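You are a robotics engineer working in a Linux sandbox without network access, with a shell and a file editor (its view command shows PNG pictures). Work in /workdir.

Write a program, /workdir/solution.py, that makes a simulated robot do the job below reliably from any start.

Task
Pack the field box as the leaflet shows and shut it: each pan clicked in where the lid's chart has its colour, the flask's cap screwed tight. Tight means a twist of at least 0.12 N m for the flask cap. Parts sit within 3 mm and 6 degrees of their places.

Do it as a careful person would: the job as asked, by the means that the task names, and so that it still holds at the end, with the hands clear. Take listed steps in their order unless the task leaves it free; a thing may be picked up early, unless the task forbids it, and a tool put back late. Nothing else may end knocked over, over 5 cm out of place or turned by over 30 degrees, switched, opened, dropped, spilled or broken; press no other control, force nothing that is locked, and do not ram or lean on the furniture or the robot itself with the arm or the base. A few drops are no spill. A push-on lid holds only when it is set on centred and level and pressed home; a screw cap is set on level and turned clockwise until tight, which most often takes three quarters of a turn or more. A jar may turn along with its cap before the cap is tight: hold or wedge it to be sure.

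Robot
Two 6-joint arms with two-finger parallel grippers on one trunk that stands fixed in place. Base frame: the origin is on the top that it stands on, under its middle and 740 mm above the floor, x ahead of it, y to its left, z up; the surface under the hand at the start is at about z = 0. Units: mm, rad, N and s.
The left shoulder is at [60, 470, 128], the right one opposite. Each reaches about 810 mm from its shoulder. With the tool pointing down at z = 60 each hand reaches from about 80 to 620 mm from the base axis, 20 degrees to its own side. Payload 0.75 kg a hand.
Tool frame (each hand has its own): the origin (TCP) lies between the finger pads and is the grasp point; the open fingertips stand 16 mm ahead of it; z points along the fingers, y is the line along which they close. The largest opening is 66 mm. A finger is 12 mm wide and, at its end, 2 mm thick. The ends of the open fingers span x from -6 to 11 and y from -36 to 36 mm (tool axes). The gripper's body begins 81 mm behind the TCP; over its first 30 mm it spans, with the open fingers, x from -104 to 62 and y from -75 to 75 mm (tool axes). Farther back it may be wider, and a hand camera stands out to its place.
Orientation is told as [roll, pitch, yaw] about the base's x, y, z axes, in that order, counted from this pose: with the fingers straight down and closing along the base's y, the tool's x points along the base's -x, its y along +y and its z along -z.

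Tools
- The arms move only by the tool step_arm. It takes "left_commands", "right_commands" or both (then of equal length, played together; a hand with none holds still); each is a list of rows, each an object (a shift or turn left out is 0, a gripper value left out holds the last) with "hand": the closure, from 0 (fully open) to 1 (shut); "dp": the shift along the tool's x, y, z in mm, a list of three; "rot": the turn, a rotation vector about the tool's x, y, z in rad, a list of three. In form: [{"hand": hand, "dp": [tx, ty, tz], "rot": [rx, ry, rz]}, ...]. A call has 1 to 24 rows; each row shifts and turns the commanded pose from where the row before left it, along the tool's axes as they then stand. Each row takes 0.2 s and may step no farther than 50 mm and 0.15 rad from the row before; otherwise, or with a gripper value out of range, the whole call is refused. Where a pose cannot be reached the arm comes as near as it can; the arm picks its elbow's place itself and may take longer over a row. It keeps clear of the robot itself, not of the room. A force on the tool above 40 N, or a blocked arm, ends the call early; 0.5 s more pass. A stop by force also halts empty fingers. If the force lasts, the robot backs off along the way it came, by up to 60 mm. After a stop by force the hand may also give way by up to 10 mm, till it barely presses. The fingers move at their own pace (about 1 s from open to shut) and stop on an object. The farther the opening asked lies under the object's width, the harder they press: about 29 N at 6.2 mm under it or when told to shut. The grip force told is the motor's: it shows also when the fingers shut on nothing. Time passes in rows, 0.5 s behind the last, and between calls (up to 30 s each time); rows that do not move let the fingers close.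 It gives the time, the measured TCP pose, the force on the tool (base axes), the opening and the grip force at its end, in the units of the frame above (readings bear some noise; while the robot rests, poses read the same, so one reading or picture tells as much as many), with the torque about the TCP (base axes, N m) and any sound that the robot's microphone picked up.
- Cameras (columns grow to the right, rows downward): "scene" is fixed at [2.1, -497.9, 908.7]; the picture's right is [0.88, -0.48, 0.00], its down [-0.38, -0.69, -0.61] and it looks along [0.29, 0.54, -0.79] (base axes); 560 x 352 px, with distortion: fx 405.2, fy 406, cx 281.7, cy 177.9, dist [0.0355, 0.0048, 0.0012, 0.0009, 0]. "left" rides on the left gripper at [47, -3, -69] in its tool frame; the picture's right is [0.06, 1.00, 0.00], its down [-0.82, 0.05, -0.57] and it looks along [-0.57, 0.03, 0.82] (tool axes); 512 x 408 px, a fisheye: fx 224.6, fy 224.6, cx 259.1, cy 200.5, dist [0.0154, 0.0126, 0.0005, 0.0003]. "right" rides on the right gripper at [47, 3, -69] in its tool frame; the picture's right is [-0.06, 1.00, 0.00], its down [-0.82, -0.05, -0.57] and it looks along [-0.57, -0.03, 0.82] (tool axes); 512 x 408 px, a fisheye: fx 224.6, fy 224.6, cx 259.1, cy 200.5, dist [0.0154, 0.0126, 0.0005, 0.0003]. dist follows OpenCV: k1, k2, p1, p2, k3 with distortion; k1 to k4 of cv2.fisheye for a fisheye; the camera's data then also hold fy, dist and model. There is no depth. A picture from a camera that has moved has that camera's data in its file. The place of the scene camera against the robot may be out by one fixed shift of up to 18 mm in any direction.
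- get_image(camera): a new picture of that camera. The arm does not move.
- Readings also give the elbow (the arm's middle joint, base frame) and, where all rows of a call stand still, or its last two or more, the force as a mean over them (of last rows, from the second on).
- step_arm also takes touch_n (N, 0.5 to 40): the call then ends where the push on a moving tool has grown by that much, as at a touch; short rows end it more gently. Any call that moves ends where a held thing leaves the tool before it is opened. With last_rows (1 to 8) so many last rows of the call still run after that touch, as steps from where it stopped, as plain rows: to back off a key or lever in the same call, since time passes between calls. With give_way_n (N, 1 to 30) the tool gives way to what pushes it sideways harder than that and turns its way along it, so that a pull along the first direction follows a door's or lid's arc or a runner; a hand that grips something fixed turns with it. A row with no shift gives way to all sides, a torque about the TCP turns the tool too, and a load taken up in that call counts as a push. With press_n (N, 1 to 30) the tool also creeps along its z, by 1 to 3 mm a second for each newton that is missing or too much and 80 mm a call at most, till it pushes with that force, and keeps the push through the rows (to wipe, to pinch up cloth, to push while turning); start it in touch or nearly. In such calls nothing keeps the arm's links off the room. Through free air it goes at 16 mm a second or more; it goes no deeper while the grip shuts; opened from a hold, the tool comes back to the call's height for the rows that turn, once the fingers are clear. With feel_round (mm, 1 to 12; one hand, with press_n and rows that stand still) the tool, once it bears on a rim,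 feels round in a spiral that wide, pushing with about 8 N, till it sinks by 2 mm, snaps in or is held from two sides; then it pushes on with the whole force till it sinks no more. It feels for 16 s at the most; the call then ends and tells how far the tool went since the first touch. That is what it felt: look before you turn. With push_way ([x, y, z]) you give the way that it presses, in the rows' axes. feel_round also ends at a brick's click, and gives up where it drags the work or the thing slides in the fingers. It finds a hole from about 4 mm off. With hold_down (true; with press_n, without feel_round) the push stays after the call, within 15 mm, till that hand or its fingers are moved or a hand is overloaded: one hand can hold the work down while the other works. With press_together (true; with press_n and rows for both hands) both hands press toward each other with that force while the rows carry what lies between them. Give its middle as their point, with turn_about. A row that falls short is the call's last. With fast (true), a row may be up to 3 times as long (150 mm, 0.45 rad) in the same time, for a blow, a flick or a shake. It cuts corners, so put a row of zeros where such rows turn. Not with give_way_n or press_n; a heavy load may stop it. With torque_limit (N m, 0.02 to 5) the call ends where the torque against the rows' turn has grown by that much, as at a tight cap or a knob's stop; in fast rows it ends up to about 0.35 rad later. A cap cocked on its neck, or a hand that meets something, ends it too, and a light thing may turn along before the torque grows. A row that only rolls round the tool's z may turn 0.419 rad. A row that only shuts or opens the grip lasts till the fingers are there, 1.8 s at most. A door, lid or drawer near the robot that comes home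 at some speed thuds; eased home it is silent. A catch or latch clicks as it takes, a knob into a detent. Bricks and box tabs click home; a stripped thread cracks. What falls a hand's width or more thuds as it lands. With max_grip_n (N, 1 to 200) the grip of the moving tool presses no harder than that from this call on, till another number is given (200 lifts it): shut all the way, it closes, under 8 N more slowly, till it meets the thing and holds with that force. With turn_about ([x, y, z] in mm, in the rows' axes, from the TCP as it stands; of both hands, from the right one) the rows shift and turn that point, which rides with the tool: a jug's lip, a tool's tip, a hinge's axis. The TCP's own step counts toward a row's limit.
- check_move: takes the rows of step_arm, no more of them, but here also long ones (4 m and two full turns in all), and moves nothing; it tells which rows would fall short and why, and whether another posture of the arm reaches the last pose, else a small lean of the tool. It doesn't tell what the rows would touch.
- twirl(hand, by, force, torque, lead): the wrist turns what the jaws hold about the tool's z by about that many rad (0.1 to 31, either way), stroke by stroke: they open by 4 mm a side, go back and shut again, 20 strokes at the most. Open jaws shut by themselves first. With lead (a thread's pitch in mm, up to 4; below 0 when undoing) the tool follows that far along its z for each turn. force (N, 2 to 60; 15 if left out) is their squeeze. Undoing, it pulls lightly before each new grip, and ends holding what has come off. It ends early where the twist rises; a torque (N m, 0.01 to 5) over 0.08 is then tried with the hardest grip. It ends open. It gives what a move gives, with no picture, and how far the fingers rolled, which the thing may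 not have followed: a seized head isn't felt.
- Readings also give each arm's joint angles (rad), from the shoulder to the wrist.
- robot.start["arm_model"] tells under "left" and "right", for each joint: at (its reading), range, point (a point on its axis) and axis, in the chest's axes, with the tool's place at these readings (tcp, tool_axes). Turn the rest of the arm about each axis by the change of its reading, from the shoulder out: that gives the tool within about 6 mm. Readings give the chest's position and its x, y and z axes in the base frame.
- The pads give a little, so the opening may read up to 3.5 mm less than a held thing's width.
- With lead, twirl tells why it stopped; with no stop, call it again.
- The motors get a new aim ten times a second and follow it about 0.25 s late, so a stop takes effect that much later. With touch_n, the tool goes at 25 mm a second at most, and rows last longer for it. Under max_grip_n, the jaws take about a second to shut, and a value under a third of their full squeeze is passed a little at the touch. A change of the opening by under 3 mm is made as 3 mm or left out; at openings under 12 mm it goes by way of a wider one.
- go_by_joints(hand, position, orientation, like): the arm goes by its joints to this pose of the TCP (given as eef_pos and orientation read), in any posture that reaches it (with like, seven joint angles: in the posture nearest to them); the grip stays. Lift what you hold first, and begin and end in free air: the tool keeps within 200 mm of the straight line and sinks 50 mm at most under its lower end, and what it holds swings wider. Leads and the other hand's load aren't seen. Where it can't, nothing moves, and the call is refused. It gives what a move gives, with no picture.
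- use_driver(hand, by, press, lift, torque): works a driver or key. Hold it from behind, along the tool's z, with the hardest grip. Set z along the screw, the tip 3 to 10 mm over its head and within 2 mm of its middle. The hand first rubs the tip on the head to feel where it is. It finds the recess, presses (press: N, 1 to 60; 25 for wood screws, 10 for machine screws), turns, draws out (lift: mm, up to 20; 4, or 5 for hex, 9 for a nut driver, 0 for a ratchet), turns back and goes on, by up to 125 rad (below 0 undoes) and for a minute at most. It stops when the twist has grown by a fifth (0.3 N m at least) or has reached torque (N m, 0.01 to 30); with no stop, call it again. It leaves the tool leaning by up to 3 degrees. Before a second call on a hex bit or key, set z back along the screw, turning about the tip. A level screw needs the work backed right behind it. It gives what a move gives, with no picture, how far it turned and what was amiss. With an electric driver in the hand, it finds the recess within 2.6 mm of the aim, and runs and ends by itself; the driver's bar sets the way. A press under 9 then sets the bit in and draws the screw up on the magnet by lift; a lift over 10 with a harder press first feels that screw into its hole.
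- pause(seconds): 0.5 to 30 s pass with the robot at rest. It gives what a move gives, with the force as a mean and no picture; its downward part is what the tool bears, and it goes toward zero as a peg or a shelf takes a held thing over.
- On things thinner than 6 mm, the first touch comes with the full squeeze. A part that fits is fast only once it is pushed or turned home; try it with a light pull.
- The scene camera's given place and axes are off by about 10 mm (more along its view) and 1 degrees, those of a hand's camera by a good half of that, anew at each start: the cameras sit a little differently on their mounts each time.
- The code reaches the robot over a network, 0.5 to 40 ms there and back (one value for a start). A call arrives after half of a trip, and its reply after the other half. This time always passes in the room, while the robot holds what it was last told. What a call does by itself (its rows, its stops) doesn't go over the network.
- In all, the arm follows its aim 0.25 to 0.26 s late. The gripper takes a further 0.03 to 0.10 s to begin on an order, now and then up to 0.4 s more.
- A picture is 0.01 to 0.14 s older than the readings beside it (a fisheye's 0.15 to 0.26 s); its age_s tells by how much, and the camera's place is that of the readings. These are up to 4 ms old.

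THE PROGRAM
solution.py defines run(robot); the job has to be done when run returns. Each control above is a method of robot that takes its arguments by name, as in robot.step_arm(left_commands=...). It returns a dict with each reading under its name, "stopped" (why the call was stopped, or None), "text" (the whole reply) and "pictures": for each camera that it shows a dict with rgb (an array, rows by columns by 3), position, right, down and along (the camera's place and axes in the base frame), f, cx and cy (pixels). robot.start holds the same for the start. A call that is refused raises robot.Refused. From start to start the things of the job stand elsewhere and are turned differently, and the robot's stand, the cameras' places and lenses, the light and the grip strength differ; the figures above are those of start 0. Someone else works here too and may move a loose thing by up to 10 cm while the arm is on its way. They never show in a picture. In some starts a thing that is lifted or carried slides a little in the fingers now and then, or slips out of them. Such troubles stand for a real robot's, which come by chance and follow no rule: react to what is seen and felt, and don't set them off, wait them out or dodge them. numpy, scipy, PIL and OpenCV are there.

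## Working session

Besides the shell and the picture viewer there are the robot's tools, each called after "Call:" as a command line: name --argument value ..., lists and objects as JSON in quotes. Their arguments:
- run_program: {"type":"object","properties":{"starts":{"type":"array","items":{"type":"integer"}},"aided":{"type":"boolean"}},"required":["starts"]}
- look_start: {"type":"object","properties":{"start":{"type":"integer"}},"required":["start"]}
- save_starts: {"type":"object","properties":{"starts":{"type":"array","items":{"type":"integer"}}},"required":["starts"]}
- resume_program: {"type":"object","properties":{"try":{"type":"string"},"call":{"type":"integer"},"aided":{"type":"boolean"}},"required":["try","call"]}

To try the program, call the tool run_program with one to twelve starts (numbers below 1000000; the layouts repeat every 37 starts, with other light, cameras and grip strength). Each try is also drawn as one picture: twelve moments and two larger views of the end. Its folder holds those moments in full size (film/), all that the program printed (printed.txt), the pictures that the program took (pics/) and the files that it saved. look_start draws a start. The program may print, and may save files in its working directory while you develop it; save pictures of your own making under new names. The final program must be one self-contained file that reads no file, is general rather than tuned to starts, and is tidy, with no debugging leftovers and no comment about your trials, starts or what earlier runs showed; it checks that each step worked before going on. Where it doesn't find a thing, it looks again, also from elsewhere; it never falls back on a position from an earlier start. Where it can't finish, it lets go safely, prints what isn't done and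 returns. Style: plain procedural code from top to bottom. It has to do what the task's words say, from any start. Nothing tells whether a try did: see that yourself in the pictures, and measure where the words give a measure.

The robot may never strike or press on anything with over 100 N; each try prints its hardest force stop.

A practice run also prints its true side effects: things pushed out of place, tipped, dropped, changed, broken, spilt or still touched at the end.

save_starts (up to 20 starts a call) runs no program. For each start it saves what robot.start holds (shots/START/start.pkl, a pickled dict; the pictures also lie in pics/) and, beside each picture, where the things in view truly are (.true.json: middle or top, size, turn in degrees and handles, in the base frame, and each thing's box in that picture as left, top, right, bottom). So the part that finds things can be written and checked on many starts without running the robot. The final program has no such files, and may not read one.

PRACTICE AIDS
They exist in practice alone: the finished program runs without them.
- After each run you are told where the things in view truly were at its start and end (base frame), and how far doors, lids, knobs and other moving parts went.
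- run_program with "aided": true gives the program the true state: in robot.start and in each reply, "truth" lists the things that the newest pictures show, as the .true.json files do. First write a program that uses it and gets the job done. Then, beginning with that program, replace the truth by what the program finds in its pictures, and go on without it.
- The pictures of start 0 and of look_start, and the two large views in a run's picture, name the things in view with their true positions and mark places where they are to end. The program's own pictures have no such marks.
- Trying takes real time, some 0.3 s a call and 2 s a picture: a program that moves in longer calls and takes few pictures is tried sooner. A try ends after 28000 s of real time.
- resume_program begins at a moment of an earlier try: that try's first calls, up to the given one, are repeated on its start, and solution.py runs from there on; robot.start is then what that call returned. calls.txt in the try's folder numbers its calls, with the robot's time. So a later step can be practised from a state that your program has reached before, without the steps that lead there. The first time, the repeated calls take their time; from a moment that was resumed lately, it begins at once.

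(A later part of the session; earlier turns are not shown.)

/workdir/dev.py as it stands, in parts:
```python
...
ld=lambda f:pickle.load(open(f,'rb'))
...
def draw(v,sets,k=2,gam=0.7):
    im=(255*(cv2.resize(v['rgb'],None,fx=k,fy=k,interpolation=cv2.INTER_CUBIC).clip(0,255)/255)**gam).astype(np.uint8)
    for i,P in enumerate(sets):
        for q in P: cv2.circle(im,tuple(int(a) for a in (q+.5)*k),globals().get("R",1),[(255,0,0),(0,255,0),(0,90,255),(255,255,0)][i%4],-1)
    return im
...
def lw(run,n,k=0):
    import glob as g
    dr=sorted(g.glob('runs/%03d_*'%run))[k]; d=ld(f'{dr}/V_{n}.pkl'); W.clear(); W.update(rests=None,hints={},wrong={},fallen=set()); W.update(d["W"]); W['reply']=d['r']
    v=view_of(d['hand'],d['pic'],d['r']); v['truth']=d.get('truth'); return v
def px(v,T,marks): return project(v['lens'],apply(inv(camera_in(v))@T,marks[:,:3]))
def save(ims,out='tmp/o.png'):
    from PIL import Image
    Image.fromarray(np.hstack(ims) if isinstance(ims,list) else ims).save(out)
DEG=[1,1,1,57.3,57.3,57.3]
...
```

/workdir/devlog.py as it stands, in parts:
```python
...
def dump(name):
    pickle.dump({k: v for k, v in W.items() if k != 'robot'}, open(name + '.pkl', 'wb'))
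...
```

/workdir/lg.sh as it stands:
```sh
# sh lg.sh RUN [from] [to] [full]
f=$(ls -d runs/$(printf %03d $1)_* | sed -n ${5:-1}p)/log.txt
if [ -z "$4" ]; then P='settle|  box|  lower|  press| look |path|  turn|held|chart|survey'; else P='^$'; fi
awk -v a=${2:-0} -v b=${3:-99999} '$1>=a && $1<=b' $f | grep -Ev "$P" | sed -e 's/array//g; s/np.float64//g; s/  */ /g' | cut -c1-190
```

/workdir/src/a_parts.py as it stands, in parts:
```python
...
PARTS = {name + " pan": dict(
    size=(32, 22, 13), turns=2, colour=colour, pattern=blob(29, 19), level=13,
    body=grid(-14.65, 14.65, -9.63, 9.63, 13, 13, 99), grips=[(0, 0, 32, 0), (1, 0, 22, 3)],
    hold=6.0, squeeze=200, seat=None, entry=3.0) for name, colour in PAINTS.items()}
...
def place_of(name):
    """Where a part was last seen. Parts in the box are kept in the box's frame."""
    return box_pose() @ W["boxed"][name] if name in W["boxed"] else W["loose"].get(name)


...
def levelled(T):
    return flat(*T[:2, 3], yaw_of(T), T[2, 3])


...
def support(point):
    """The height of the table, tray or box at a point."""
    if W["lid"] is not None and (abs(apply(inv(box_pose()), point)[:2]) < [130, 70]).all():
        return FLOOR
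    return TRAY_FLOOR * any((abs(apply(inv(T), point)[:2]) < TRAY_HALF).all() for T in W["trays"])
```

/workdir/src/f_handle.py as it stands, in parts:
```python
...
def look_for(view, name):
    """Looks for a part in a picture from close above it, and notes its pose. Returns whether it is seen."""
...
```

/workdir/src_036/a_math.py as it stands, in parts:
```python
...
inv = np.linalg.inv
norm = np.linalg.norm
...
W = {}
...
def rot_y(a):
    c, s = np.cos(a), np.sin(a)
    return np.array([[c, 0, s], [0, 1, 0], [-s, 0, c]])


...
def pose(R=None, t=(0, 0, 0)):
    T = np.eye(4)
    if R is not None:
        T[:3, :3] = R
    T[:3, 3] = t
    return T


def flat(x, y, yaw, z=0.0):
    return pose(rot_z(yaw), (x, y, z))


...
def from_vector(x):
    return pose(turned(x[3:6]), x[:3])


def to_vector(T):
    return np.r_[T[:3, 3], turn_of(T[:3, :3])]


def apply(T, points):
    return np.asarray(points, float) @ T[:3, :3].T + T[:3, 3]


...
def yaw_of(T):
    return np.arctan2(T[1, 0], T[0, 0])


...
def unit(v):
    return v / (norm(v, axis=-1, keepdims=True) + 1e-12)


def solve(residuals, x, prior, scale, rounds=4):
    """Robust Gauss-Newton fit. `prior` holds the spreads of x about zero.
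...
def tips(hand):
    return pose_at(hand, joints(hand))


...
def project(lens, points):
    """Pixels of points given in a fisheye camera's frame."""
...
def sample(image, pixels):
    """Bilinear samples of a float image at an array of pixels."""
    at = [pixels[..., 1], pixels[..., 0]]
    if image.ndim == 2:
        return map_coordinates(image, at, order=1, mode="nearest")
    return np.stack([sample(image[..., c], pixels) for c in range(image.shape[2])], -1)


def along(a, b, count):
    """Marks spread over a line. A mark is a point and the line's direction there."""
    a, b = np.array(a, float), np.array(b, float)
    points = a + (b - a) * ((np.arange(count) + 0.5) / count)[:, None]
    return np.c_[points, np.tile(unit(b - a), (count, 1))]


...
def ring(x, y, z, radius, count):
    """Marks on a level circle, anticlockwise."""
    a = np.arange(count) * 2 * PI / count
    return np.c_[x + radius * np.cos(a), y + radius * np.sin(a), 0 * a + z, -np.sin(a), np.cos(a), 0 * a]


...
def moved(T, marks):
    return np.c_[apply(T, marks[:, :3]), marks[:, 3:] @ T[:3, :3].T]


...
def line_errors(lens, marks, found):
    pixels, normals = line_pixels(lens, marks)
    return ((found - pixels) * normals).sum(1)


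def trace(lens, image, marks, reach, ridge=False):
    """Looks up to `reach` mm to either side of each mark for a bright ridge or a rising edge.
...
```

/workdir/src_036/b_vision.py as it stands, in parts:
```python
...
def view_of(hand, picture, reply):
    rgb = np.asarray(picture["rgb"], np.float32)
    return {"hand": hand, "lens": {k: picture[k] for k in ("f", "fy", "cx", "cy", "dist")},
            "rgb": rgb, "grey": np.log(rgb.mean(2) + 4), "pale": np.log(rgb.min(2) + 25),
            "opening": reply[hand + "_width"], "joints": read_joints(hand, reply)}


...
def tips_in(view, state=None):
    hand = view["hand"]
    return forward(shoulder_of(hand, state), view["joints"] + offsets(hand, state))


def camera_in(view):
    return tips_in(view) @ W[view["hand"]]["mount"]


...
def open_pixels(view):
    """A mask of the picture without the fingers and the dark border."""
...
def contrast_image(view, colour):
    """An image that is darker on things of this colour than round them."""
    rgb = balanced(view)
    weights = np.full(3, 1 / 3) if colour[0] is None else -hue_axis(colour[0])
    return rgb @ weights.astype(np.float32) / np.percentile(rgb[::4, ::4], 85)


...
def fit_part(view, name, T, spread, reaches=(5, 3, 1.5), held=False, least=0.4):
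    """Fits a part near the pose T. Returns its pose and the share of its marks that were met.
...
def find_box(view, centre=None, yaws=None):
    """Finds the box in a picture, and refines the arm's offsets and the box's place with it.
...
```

```bash
cd /workdir; sh lg.sh 37 990 1004 1; sh lg.sh 37 1045 1060 1;  sh lg.sh 37 1083 1093 1; cat > tmp/t.py <<'E'
from dev import *
ims=[]
for n in (108,112,114,117):
    v=lw(37,n); T=W['loose']['tube']; look_for(v,'tube'); F=W['loose']['tube']
    L,s=fit_part(v,'tube',flat(*F[:2,3],yaw_of(F),4),[5,5,2,.01,.01,.3]); print(s,to_vector(L)*DEG)
    P=px(v,F,PARTS['tube']['edges']); c=(P.mean(0)*4).astype(int)
    im=draw(v,[P,px(v,L,PARTS['tube']['edges'])],k=4); y0=max(0,c[1]-250); ims.append(im[y0:y0+500,c[0]-250:c[0]+250])
save(ims)
E
python tmp/t.py
```

```text
 993.2 look 108 left [383.26 239.52 52.48]
 993.2 seen tube 0.85 (([ 0.09, -0.71, 0.36]), (0.0)) ([366.0, 205.0, 12.0], -91.0, 5, [3.0, 21.0], ([128.12, 156.43, 12. ]))
 993.2 settle [22.53 24.54 26.76 0.02 0.18 -0.08] [ 1.65 -4.39 -12.53] [ 2.1 14.82 7.82]
 995.1 settle [ 1.59 -0.98 -1.28 -0.03 -0.22 -0.27] [ 1.34 -7.86 -10.79] [ 2.29 12.65 8.91]
 996.0 settle [ 1.03 -0.63 1.33 -0.31 -0.3 -0.17] [ 0.44 -7.56 -10.43] [ 2.73 12.46 9.13]
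 996.0 settle [ 1.03 -0.63 16.83 -0.31 -0.3 -0.17] [ 0.44 -7.56 -10.43] [ 2.73 12.46 9.13]
 996.9 settle [-0.69 -0.32 0.28 -0.15 0.16 0.16] [ 0.87 -6.94 -11.05] [ 2.46 12.85 8.74]
1001.4 closed 0.00 0.20
1003.0 TROUBLE tube the fingers did not close on the tube as they should
1046.6 path 0 2.04 [20. 20.]
1047.8 look 112 left [400.64 225.1 57.39]
1047.8 seen tube 0.83 (([ 0.43, 0.17, -0.35]), (0.0)) ([374.0, 194.0, 12.0], -108.0, 5, [3.0, 21.0], ([135.13, 144.77, 12. ]))
1047.8 settle [ 1.16 31.98 31.1 -0.06 -0.22 1.29] [-5.52 -0.3 -6.75] [3.1 9.89 8.16]
1049.5 settle [-1.63 -2.04 -0.93 0.13 -0.02 -0.07] [-2.31 -0.56 -7.54] [2.1 9.73 8.65]
1050.4 settle [-0.51 -0.75 0.1 -0.24 0.04 -0.12] [-1.5 -0.56 -7.54] [2.6 9.73 8.65]
1050.4 settle [-0.51 -0.75 15.6 -0.24 0.04 -0.12] [-1.5 -0.56 -7.54] [2.6 9.73 8.65]
1051.3 settle [-0.2 -1.17 0.05 0.05 -0.09 0.33] [ 0.59 0.02 -8.29] [ 2.75 10.09 8.19]
1057.4 closed 19.70 10.10
1058.9 TROUBLE tube the tube slipped out of the fingers
1083.6 look 114 left [401.79 248.5 55.76]
1083.6 seen tube 0.87 (([-0.33, -0.74, 3.09]), (12.598459955871729)) ([385.0, 213.0, 12.0], -138.0, 5, [3.0, 21.0], ([147.75, 162.74, 12. ]))
1083.6 settle [ 20.28 23.85 27.38 7.19 -10.47 -0.65] [ 6.25 -5.51 -3.38] [ 2.82 10.53 7.99]
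1085.6 settle [ 2.36 1.3 -0.56 -0.33 -0.36 0.19] [ 3.27 -6.69 -4.17] [2.1 9.79 8.49]
1086.5 settle [ 1.53 -0.56 0.68 -0.9 -0.23 -0.21] [ 3.27 -6.69 -4.17] [2.1 9.79 8.49]
1087.5 settle [ 0.08 0.17 0.04 -0.66 0.25 0.07] [ 3.27 -6.69 -4.17] [2.1 9.79 8.49]
1087.5 settle [ 0.08 0.17 15.54 -0.66 0.25 0.07] [ 3.27 -6.69 -4.17] [2.1 9.79 8.49]
1088.4 settle [ 0.26 0.19 1.22 0.08 -0.1 0.24] [ 3.77 -4.96 -4.32] [ 2.1 10.87 8.4 ]
1091.5 closed 0.00 5.70
1092.6 TROUBLE tube the fingers did not close on the tube as they should
seen tube 0.8456290051743791 (array([ 0.09, -0.71,  0.36]), np.float64(0.0)) None
0.8108108108108109 [365.04 212.29   4.42  -0.05  -0.12  -4.43]
seen tube 0.8260134315490721 (array([ 0.43,  0.17, -0.35]), np.float64(0.0)) None
0.8 [373.17 201.42   4.98  -0.08  -0.08 -22.42]
seen tube 0.8675810607274373 (array([-0.33, -0.74,  3.09]), np.float64(12.598459955871729)) None
0.9166666666666666 [383.4  217.61   5.41  -0.1   -0.02 -46.82]
seen tube 0.9017077445983886 (array([-1.24, -2.02,  1.24]), np.float64(0.0)) None
0.9565217391304348 [381.25 215.42   5.04  -0.08  -0.02 -49.79]
```

View /workdir/tmp/o.png

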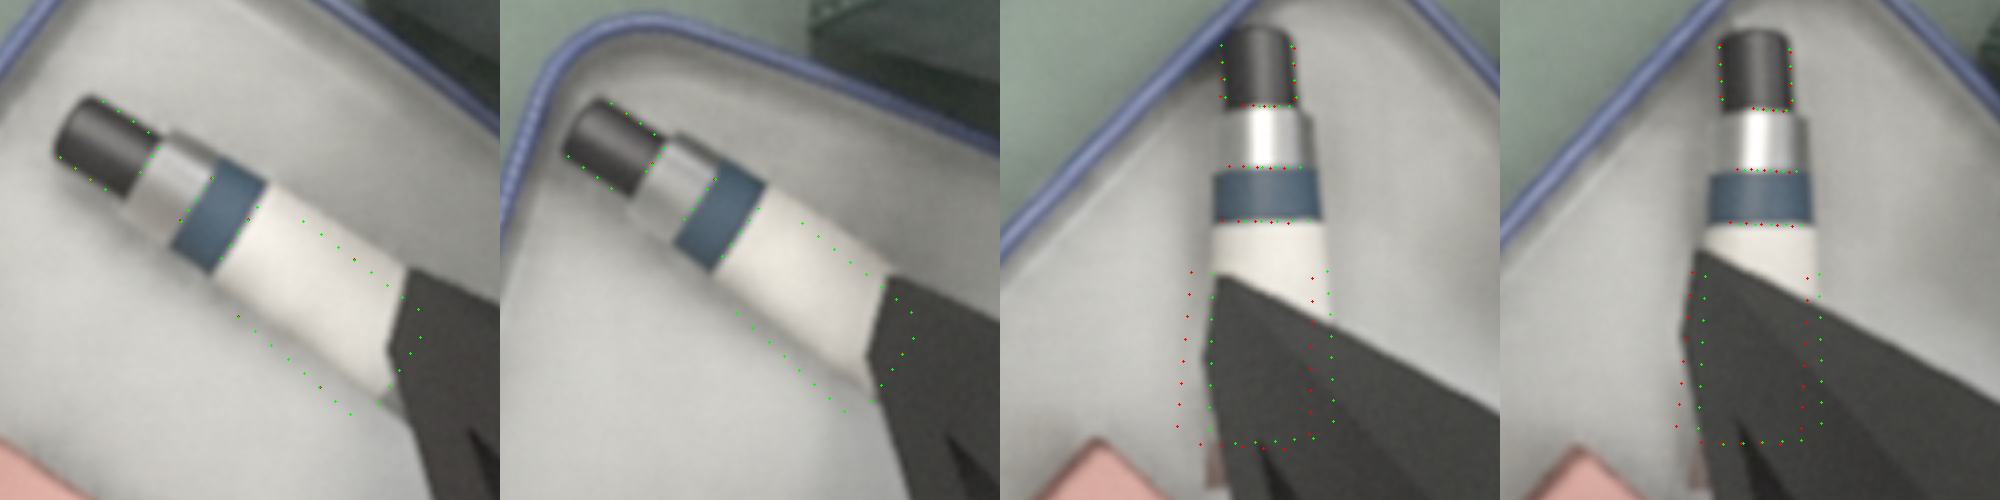

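```bash
cd /workdir; sed -n '/^def along/,$p' src/a_math.py; cat > tmp/tv.py <<'E'
from dev import *
out=[]
for f in glob.glob('runs/0[23]*/V_*.pkl'):
    d=ld(f); t=[t for t in d.get('truth') or [] if 'tube' in t['name']]
    w=d['W']
    if not t or 'boxed' not in w or 'mount' not in w[d['hand']] or w.get('lid') is None or len(w['state'])!=21: continue
    W.clear(); W.update(w); W['reply']=d['r']
    P=tips(d['hand'])[:3,3]; h=w[d['hand']]['held']
    kind='held' if h and h[0]=='tube' else 'boxed' if 'tube' in w['boxed'] else 'loose' if 'tube' in w['loose'] else None
    if kind and norm(P-t[0]['centre'])<(90 if kind!='held' else 999): out.append((f,kind))
out.sort(); pickle.dump(out,open('tmp/tubeviews.pkl','wb')); print(len(out)); print([(f[5:8],f.split('_')[-1][:-4],k[0]) for f,k in out])
E
python tmp/tv.py
```

```text
def along(a, b, count):
    """Marks spread over a line. A mark is a point and the line's direction there."""
    a, b = np.array(a, float), np.array(b, float)
    points = a + (b - a) * ((np.arange(count) + 0.5) / count)[:, None]
    return np.c_[points, np.tile(unit(b - a), (count, 1))]


def outline(x0, x1, y0, y1, z, spacing, corner=2.0):
    """Marks on a level rectangle, anticlockwise."""
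    marks = []
    corners = np.array([[x0, y0, z], [x1, y0, z], [x1, y1, z], [x0, y1, z]], float)
    for a, b in zip(corners, np.roll(corners, -1, 0)):
        inset = corner * unit(b - a)
        marks.append(along(a + inset, b - inset, max(2, int(norm(b - a) / spacing))))
    return np.vstack(marks)


def ring(x, y, z, radius, count):
    """Marks on a level circle, anticlockwise."""
    a = np.arange(count) * 2 * PI / count
    return np.c_[x + radius * np.cos(a), y + radius * np.sin(a), 0 * a + z, -np.sin(a), np.cos(a), 0 * a]


def silhouette(points, eye, spacing=3.0):
    """Marks on the outline that a convex body shows to the eye, anticlockwise."""
    axis = unit(points.mean(0) - eye)
    right = unit(np.cross(axis, np.eye(3)[abs(axis).argmin()]))
    seen = (points - eye) @ np.c_[right, np.cross(axis, right), axis]
    hull = points[cv2.convexHull((seen[:, :2] / seen[:, 2:]).astype(np.float32),
                                 clockwise=True, returnPoints=False)[:, 0]]
    sides = np.roll(hull, -1, 0) - hull
    ends = np.cumsum(norm(sides, axis=1))
    way = np.arange(spacing / 2, ends[-1], spacing)
    k = np.searchsorted(ends, way)
    return np.c_[hull[k] + sides[k] - unit(sides[k]) * (ends[k] - way)[:, None], unit(sides[k])]


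def moved(T, marks):
    return np.c_[apply(T, marks[:, :3]), marks[:, 3:] @ T[:3, :3].T]


def line_pixels(lens, marks):
    """Pixels of marks given in the camera's frame, and the normals to their right."""
    pixels = project(lens, marks[:, :3])
    d = unit(project(lens, marks[:, :3] + 0.3 * marks[:, 3:]) - pixels)
    return pixels, np.c_[-d[:, 1], d[:, 0]]


def line_errors(lens, marks, found):
    pixels, normals = line_pixels(lens, marks)
    return ((found - pixels) * normals).sum(1)


def trace(lens, image, marks, reach, ridge=False):
    """Looks up to `reach` mm to either side of each mark for a bright ridge or a rising edge.

    Returns the pixels found and their contrast.
    """
    pixels, normals = line_pixels(lens, marks)
    scale = lens["f"] / norm(marks[:, :3], axis=1, keepdims=True)
    across, lengthwise = normals * scale, normals[:, ::-1] * [1, -1] * scale
    steps = np.arange(-reach - 4, reach + 4.01, 0.2)
    line = pixels[:, None] + steps[None, :, None] * across[:, None]
    profile = np.mean([sample(image, line + s * lengthwise[:, None]) for s in (-2, -1, 0, 1, 2)], 0)
    sigma = 5 * max(1.1 if ridge else 0.4, 1 / np.median(scale))
    if ridge:
        response = -gaussian_filter1d(profile - profile.mean(1, keepdims=True), sigma, order=2) * sigma ** 2
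    else:
        response = gaussian_filter1d(profile, sigma, order=1) * sigma
    before, middle, after = response[:, :-2], response[:, 1:-1], response[:, 2:]
    peak = (middle >= before) & (middle > after) & (abs(steps[1:-1]) <= reach)
    k = np.where(peak, middle, -np.inf).argmax(1)
    a, b, c = (r[np.arange(len(k)), k] for r in (before, middle, after))
    offset = steps[k + 1] + 0.1 * np.clip((a - c) / (a - 2 * b + c - 1e-9), -1, 1)
    return pixels + offset[:, None] * across, np.where(peak.any(1), b, 0)
132
[('021', '33', 'l'), ('021', '34', 'h'), ('021', '35', 'h'), ('021', '36', 'h'), ('021', '37', 'h'), ('021', '38', 'h'), ('021', '39', 'b'), ('021', '47', 'b'), ('021', '48', 'b'), ('032', '100', 'h'), ('032', '101', 'h'), ('032', '102', 'h'), ('032', '103', 'h'), ('032', '104', 'h'), ('032', '105', 'h'), ('032', '106', 'h'), ('032', '107', 'h'), ('032', '108', 'h'), ('032', '109', 'h'), ('032', '110', 'h'), ('032', '111', 'h'), ('032', '112', 'l'), ('032', '113', 'h'), ('032', '114', 'h'), ('032', '115', 'h'), ('032', '116', 'h'), ('032', '117', 'h'), ('032', '118', 'h'), ('032', '119', 'h'), ('032', '120', 'h'), ('032', '121', 'h'), ('032', '122', 'h'), ('032', '123', 'h'), ('032', '124', 'h'), ('032', '125', 'h'), ('032', '126', 'h'), ('032', '127', 'h'), ('032', '128', 'l'), ('032', '129', 'h'), ('032', '130', 'h'), ('032', '131', 'h'), ('032', '132', 'h'), ('032', '133', 'h'), ('032', '134', 'h'), ('032', '135', 'h'), ('032', '136', 'h'), ('032', '137', 'h'), ('032', '138', 'h'), ('032', '139', 'h'), ('032', '140', 'h'), ('032', '141', 'h'), ('032', '142', 'h'), ('032', '143', 'h'), ('032', '144', 'l'), ('032', '145', 'h'), ('032', '146', 'h'), ('032', '147', 'h'), ('032', '148', 'h'), ('032', '149', 'b'), ('032', '151', 'b'), ('032', '173', 'b'), ('032',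 '174', 'b'), ('032', '175', 'b'), ('032', '179', 'b'), ('032', '180', 'b'), ('032', '96', 'l'), ('032', '97', 'h'), ('032', '98', 'h'), ('032', '99', 'h'), ('033', '251', 'l'), ('033', '252', 'h'), ('033', '253', 'h'), ('033', '254', 'h'), ('033', '255', 'h'), ('033', '256', 'b'), ('033', '266', 'b'), ('033', '267', 'b'), ('034', '113', 'b'), ('034', '114', 'b'), ('034', '93', 'l'), ('034', '94', 'h'), ('034', '95', 'h'), ('034', '96', 'h'), ('034', '97', 'h'), ('034', '98', 'b'), ('035', '131', 'l'), ('035', '132', 'h'), ('035', '133', 'h'), ('035', '134', 'h'), ('035', '135', 'h'), ('035', '136', 'b'), ('035', '137', 'l'), ('035', '169', 'l'), ('035', '170', 'l'), ('035', '202', 'l'), ('035', '203', 'l'), ('035', '212', 'l'), ('035', '56', 'l'), ('035', '67', 'l'), ('035', '73', 'l'), ('035', '78', 'l'), ('035', '83', 'l'), ('036', '105', 'l'), ('036', '43', 'l'), ('036', '103', 'l'), ('036', '105', 'l'), ('036', '106', 'h'), ('036', '107', 'h'), ('036', '108', 'h'), ('036', '109', 'h'), ('036', '110', 'h'), ('036', '111', 'h'), ('036', '112', 'h'), ('036', '113', 'h'), ('036', '114', 'b'), ('036', '124', 'b'), ('036', '125', 'b'), ('036', '126', 'b'), ('036', '127', 'b'), ('036', '28', 'l'), ('036', '49', 'l'), ('036', '55', 'l'), ('037', '108', 'l'), ('037', '111', 'l'), ('037', '112', 'l'), ('037', '114', 'l'), ('037', '117', 'l'), ('037', '118', 'h'), ('037', '119', 'h'), ('037', '120', 'h'), ('037', '121', 'h'), ('037', '122', 'b')]
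```

```bash
cd /workdir; cat > tmp/t.py <<'E'
from dev import *
def lf(f):
    d=ld(f); W.clear(); W.update(rests=None,hints={},wrong={},fallen=set()); W.update(d["W"]); W['reply']=d['r']
    v=view_of(d['hand'],d['pic'],d['r']); v['truth']=d.get('truth'); return v
ims=[]
for r,n in (('033_start4',254),('034_start9',96),('036_start28',107),('036_start28',109),('036_start28',113),('036_start28',114),('037_start11',120),('037_start11',122)):
    v=lf(f'runs/{r}/V_{n}.pkl'); h=W[v['hand']]['held']
    T=tips_in(v)@h[1] if h else place_of('tube')
    P=px(v,T,PARTS['tube']['edges']); c=(P.mean(0)*4).astype(int)
    im=draw(v,[P],k=4); y0=max(0,c[1]-230); x0=max(0,c[0]-230); ims.append(im[y0:y0+460,x0:x0+460])
save(np.vstack([np.hstack(ims[:4]),np.hstack(ims[4:])]))
E
python tmp/t.py
```

```text
(no output)
```

View /workdir/tmp/o.png

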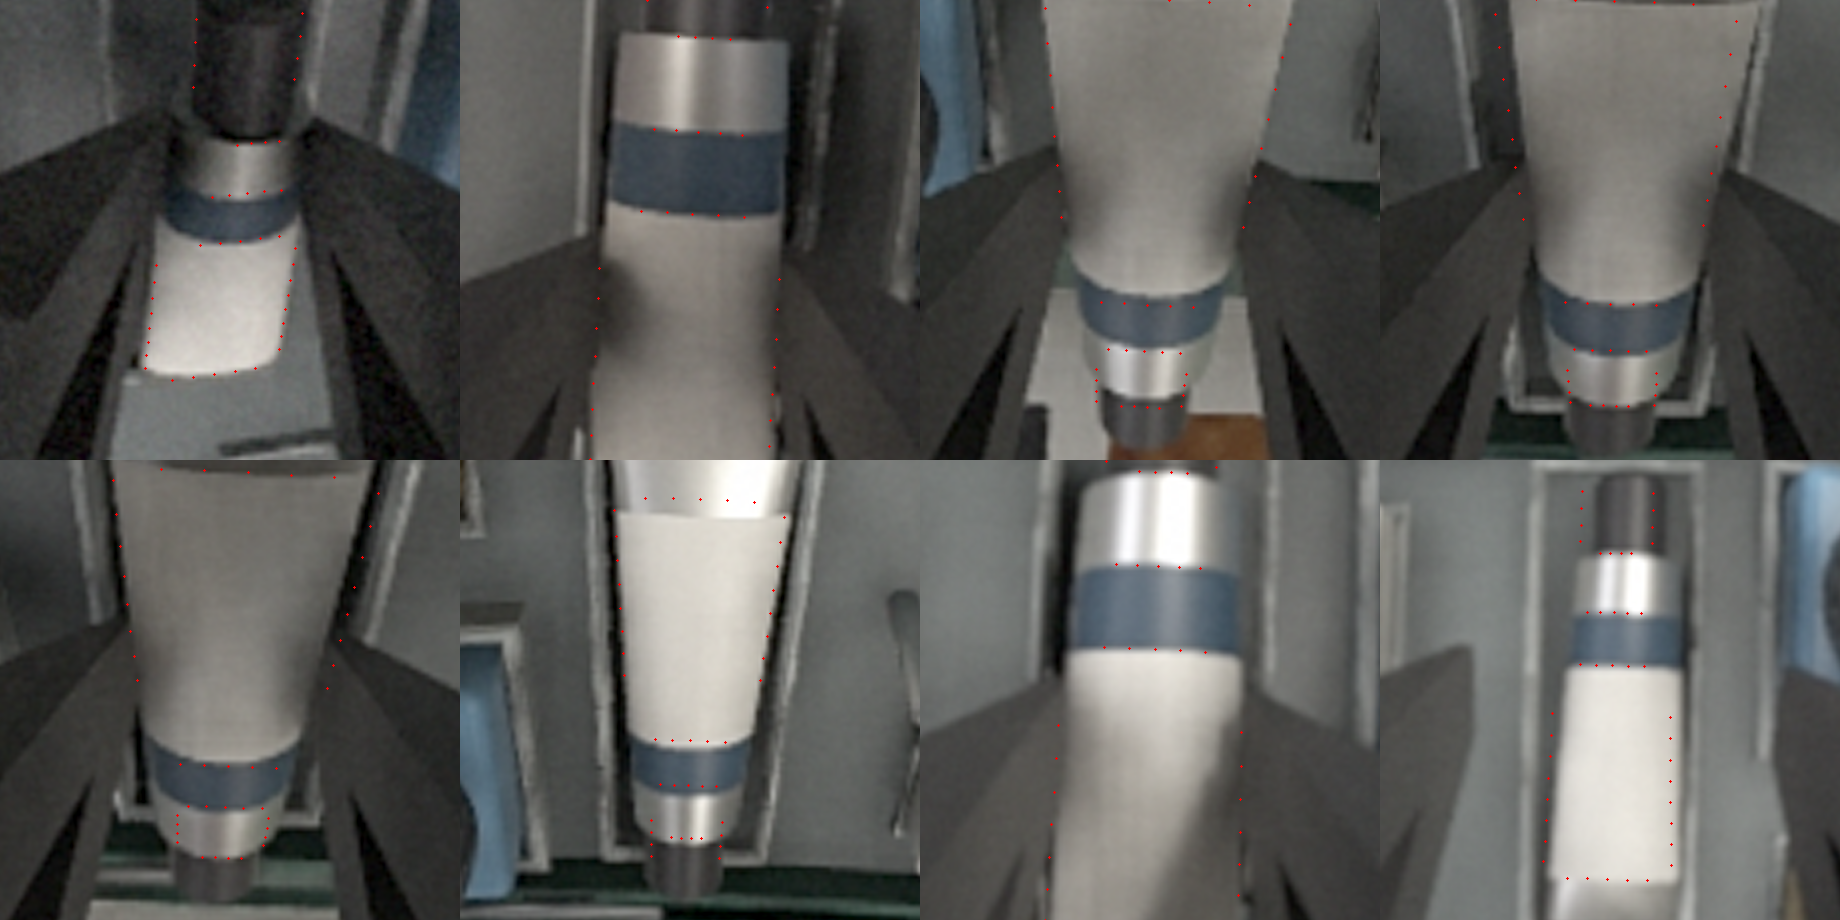

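```bash
cd /workdir; cat > tmp/tubecal.py <<'E'
from dev import *
from scipy.optimize import least_squares
note=lambda *a:None
def lf(f):
    d=ld(f); W.clear(); W.update(rests=None,hints={},wrong={},fallen=set()); W.update(d["W"]); W['reply']=d['r']
    v=view_of(d['hand'],d['pic'],d['r']); v['truth']=d.get('truth'); return v
BLUE=PARTS['tube']['colour']
def section(p,x,ry,rz,n=48):
    return apply(pose(rot_y(-p[0]),(0,0,p[1])), (ring(0,0,0,1,n)[:,[2,0,1]]*[0,ry,rz])+[x,0,0])
# pitch z0 | A ry rz | B x ry rz | C x ry rz | D x r | cap r, end x
P0=np.array([0.14,6, 10.6,2.5, 5.7,8.5,7.6, 13.6,8.1,8.1, 22.3,7.7, 5.7,35.5])
SP=np.array([0.02,.3, 1,1, 1,1,1, 1,1,1, 1,1, 1,.5])
def arc(pts,eye,most):
    n=len(pts); c=pts.mean(0); d=unit(np.roll(pts,-1,0)-np.roll(pts,1,0))
    return np.c_[pts,d]
def feats(p,eye,dark,sel=None):
    A,B,C=section(p,-28,*p[2:4]),section(p,*p[4:7]),section(p,*p[7:10])
    D,E,F=section(p,p[10],p[11],p[11]),section(p,p[10],p[12],p[12]),section(p,p[13],p[12],p[12])
    first_=sel is None
    if first_: sel={}
    def facing(k,S,least):
        if first_:
            o=unit(S-S.mean(0)); e=unit((eye-S.mean(0))*[0,1,1]); sel[k]=np.where((o@e>least)&(np.arange(48)%2==0))[0]
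        return np.c_[S,unit(np.roll(S,-1,0)-np.roll(S,1,0))][sel[k]]
    flip=[1,1,1,-1,-1,-1]
    def flank(k,S,T,n):
        if first_:
            out=np.cross(np.roll(S,-1,0)-np.roll(S,1,0),T-S); s=(out*(eye-S)).sum(1)>0
            sel[k]=(np.where(s&~np.roll(s,1))[0][:1],np.where(s&~np.roll(s,-1))[0][:1])
        i,j=sel[k]
        if not len(i): return np.zeros((0,6))
        a,b=i[0],j[0]
        ins=lambda u,v:(u+.1*(v-u),v+.1*(u-v))
        return np.vstack([along(*ins(T[a],S[a]),n),along(*ins(S[b],T[b]),n)])
    g={'B':facing('B',B,.5)*flip,'C':facing('C',C,.5),'D':facing('D',E,.6)*flip if eye[0]>p[10] else facing('D',D,.8)*flip,
       'cap':flank('cap',E,F,5),'band':flank('band',B,C,4)}
    if dark: g['body']=flank('body',A,B,9)*flip
    return g,sel
def img(v,k): return contrast_image(v,BLUE) if k=='band' else v['grey']
if __name__=='__main__':
  L=ld('tmp/tubeviews.pkl'); D=[]; seen=set()
  for f,kind in L:
    v=lf(f); h=W[v['hand']]['held']; t=[t for t in v['truth'] if 'tube' in t['name']][0]
    if kind=='held':
        key=(f[5:8],round(inv(h[1])[0,3]/6),round(h[1][2,0],1),round(h[1][0,0]))
        if key in seen or tips(v['hand'])[2,3]>30: continue
        seen.add(key); T=tips_in(v)@h[1]; sp=[3,1,2,.03,.03,.03]
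    elif kind=='boxed':
        box=find_box(v)
        if box is None: continue
        T=box@W['boxed']['tube']; sp=[3,2,.4,.02,.01,.05]
    else:
        if not look_for(v,'tube'): continue
        T=levelled(W['loose']['tube']); T[2,3]=support(T[:3,3]); sp=[3,3,1.5,.03,.02,.1]
        if T[2,3]!=4: continue
    D.append(dict(f=f,v=v,kind=kind,T=T,C=inv(camera_in(v))@T,sp=np.array(sp),mask=open_pixels(v),bl=contrast_image(v,BLUE),y=np.zeros(6),t=t,box=box if kind=='boxed' else None,
       tb=[x for x in v['truth'] if x['name']=='field box']))
  print(len(D),[d['kind'][0] for d in D])
  pickle.dump(D,open('tmp/tubeD.pkl','wb'))
E
PYTHONPATH=. python tmp/tubecal.py; cat > tmp/t.py <<'E'
import sys; sys.path.insert(0,'tmp')
from tubecal import *
D=ld('tmp/tubeD.pkl'); p=P0.copy()
def at(d,y): return d['C']@from_vector(y*d['sp'])
for rnd,reach in enumerate((4,3,2,1.5,1,1)):
    for d in D:
        eye=inv(at(d,d['y']))[:3,3]; g,d['sel']=feats(p,eye,d['kind']!='loose'); d['eye']=eye; d['tr']={}
        for k,m in g.items():
            if not len(m): continue
            mc=moved(at(d,d['y']),m); found,c=trace(d['v']['lens'],d['bl'] if k=='band' else d['v']['grey'],mc,reach)
            ok=(c>0.02)&(sample(d['mask'],project(d['v']['lens'],mc[:,:3]))>.99); d['tr'][k]=(found,ok,(sample(d['mask'],project(d['v']['lens'],mc[:,:3]))>.99).sum())
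    def err(d,p,y):
        g,_=feats(p,d['eye'],d['kind']!='loose',d['sel']); C=at(d,y)
        return {k:(line_errors(d['v']['lens'],moved(C,g[k]),f)*norm(C[:3,3])/224)[ok] for k,(f,ok,_) in d['tr'].items()}
    cat=lambda e:np.concatenate(list(e.values()))
    s=reach/6
    for it in range(3):
        H=np.diag(1/SP**2); b=(P0-p)/SP**2; keep=[]
        for d in D:
            r=cat(err(d,p,d['y'])); w=1/(1+(r/s)**2)/s**2*0.5
            Jy=np.stack([(cat(err(d,p,d['y']+e))-r)/1e-4 for e in np.eye(6)*1e-4],1)
            Jp=np.stack([(cat(err(d,p+e,d['y']))-r)/1e-5 for e in np.eye(len(p))*1e-5],1) if rnd>1 else np.zeros((len(r),len(p)))
            Hy=inv(Jy.T@(Jy*w[:,None])+np.eye(6)); by=-Jy.T@(w*r)-d['y']; X=Jp.T@(Jy*w[:,None])
            H+=Jp.T@(Jp*w[:,None])-X@Hy@X.T; b+=-Jp.T@(w*r)-X@Hy@by; keep.append((Hy,by,X))
        dp=np.linalg.solve(H,b); p+=dp
        for d,(Hy,by,X) in zip(D,keep): d['y']=d['y']+Hy@(by-X.T@dp)
    print(p)
for d in D:
    e=err(d,p,d['y']); x=''
    if d['box'] is not None and d['tb']:
        b=d['tb'][0]; x=(inv(d['box'])@d['T']@from_vector(d['y']*d['sp']))[:2,3]-apply(inv(flat(*b['centre'][:2],np.radians(b['yaw']))),d['t']['centre'])[:2]
    print(d['f'][5:8],d['f'].split('_')[-1][:-4],d['kind'][0],d['y']*d['sp']*DEG,' '.join('%s %d/%d'%(k,(abs(r)<.4).sum(),d['tr'][k][2]) for k,r in e.items()),x)
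ims=[]
for d in D[::max(1,len(D)//12)][:12]:
    g,_=feats(p,d['eye'],d['kind']!='loose'); P=[project(d['v']['lens'],apply(at(d,d['y']),m[:,:3])) for m in g.values() if len(m)]; c=(np.vstack(P).mean(0)*4).astype(int)
    im=np.pad(draw(d['v'],P,k=4),((230,230),(230,230),(0,0))); ims.append(im[c[1]:c[1]+460,c[0]:c[0]+460])
save(np.vstack([np.hstack(ims[k:k+4]) for k in (0,4,8)]))
E
PYTHONPATH=. python tmp/t.py
```

```text
Traceback (most recent call last):
  File "/workdir/tmp/tubecal.py", line 1, in <module>
    from dev import *
  File "/workdir/dev.py", line 2, in <module>
    for f in sorted(glob.glob('src/[a-h]_*.py')): exec(compile(open(f).read(),f,'exec'))
                                                  ~~~~^^^^^^^^^^^^^^^^^^^^^^^^^^^^^^^^^^
  File "src/a_math.py", line 13, in <module>
    import cv2
ModuleNotFoundError: No module named 'cv2'
Traceback (most recent call last):
  File "/workdir/tmp/t.py", line 2, in <module>
    from tubecal import *
  File "/workdir/tmp/tubecal.py", line 1, in <module>
    from dev import *
  File "/workdir/dev.py", line 2, in <module>
    for f in sorted(glob.glob('src/[a-h]_*.py')): exec(compile(open(f).read(),f,'exec'))
                                                  ~~~~^^^^^^^^^^^^^^^^^^^^^^^^^^^^^^^^^^
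  File "src/a_math.py", line 13, in <module>
    import cv2
ModuleNotFoundError: No module named 'cv2'
```

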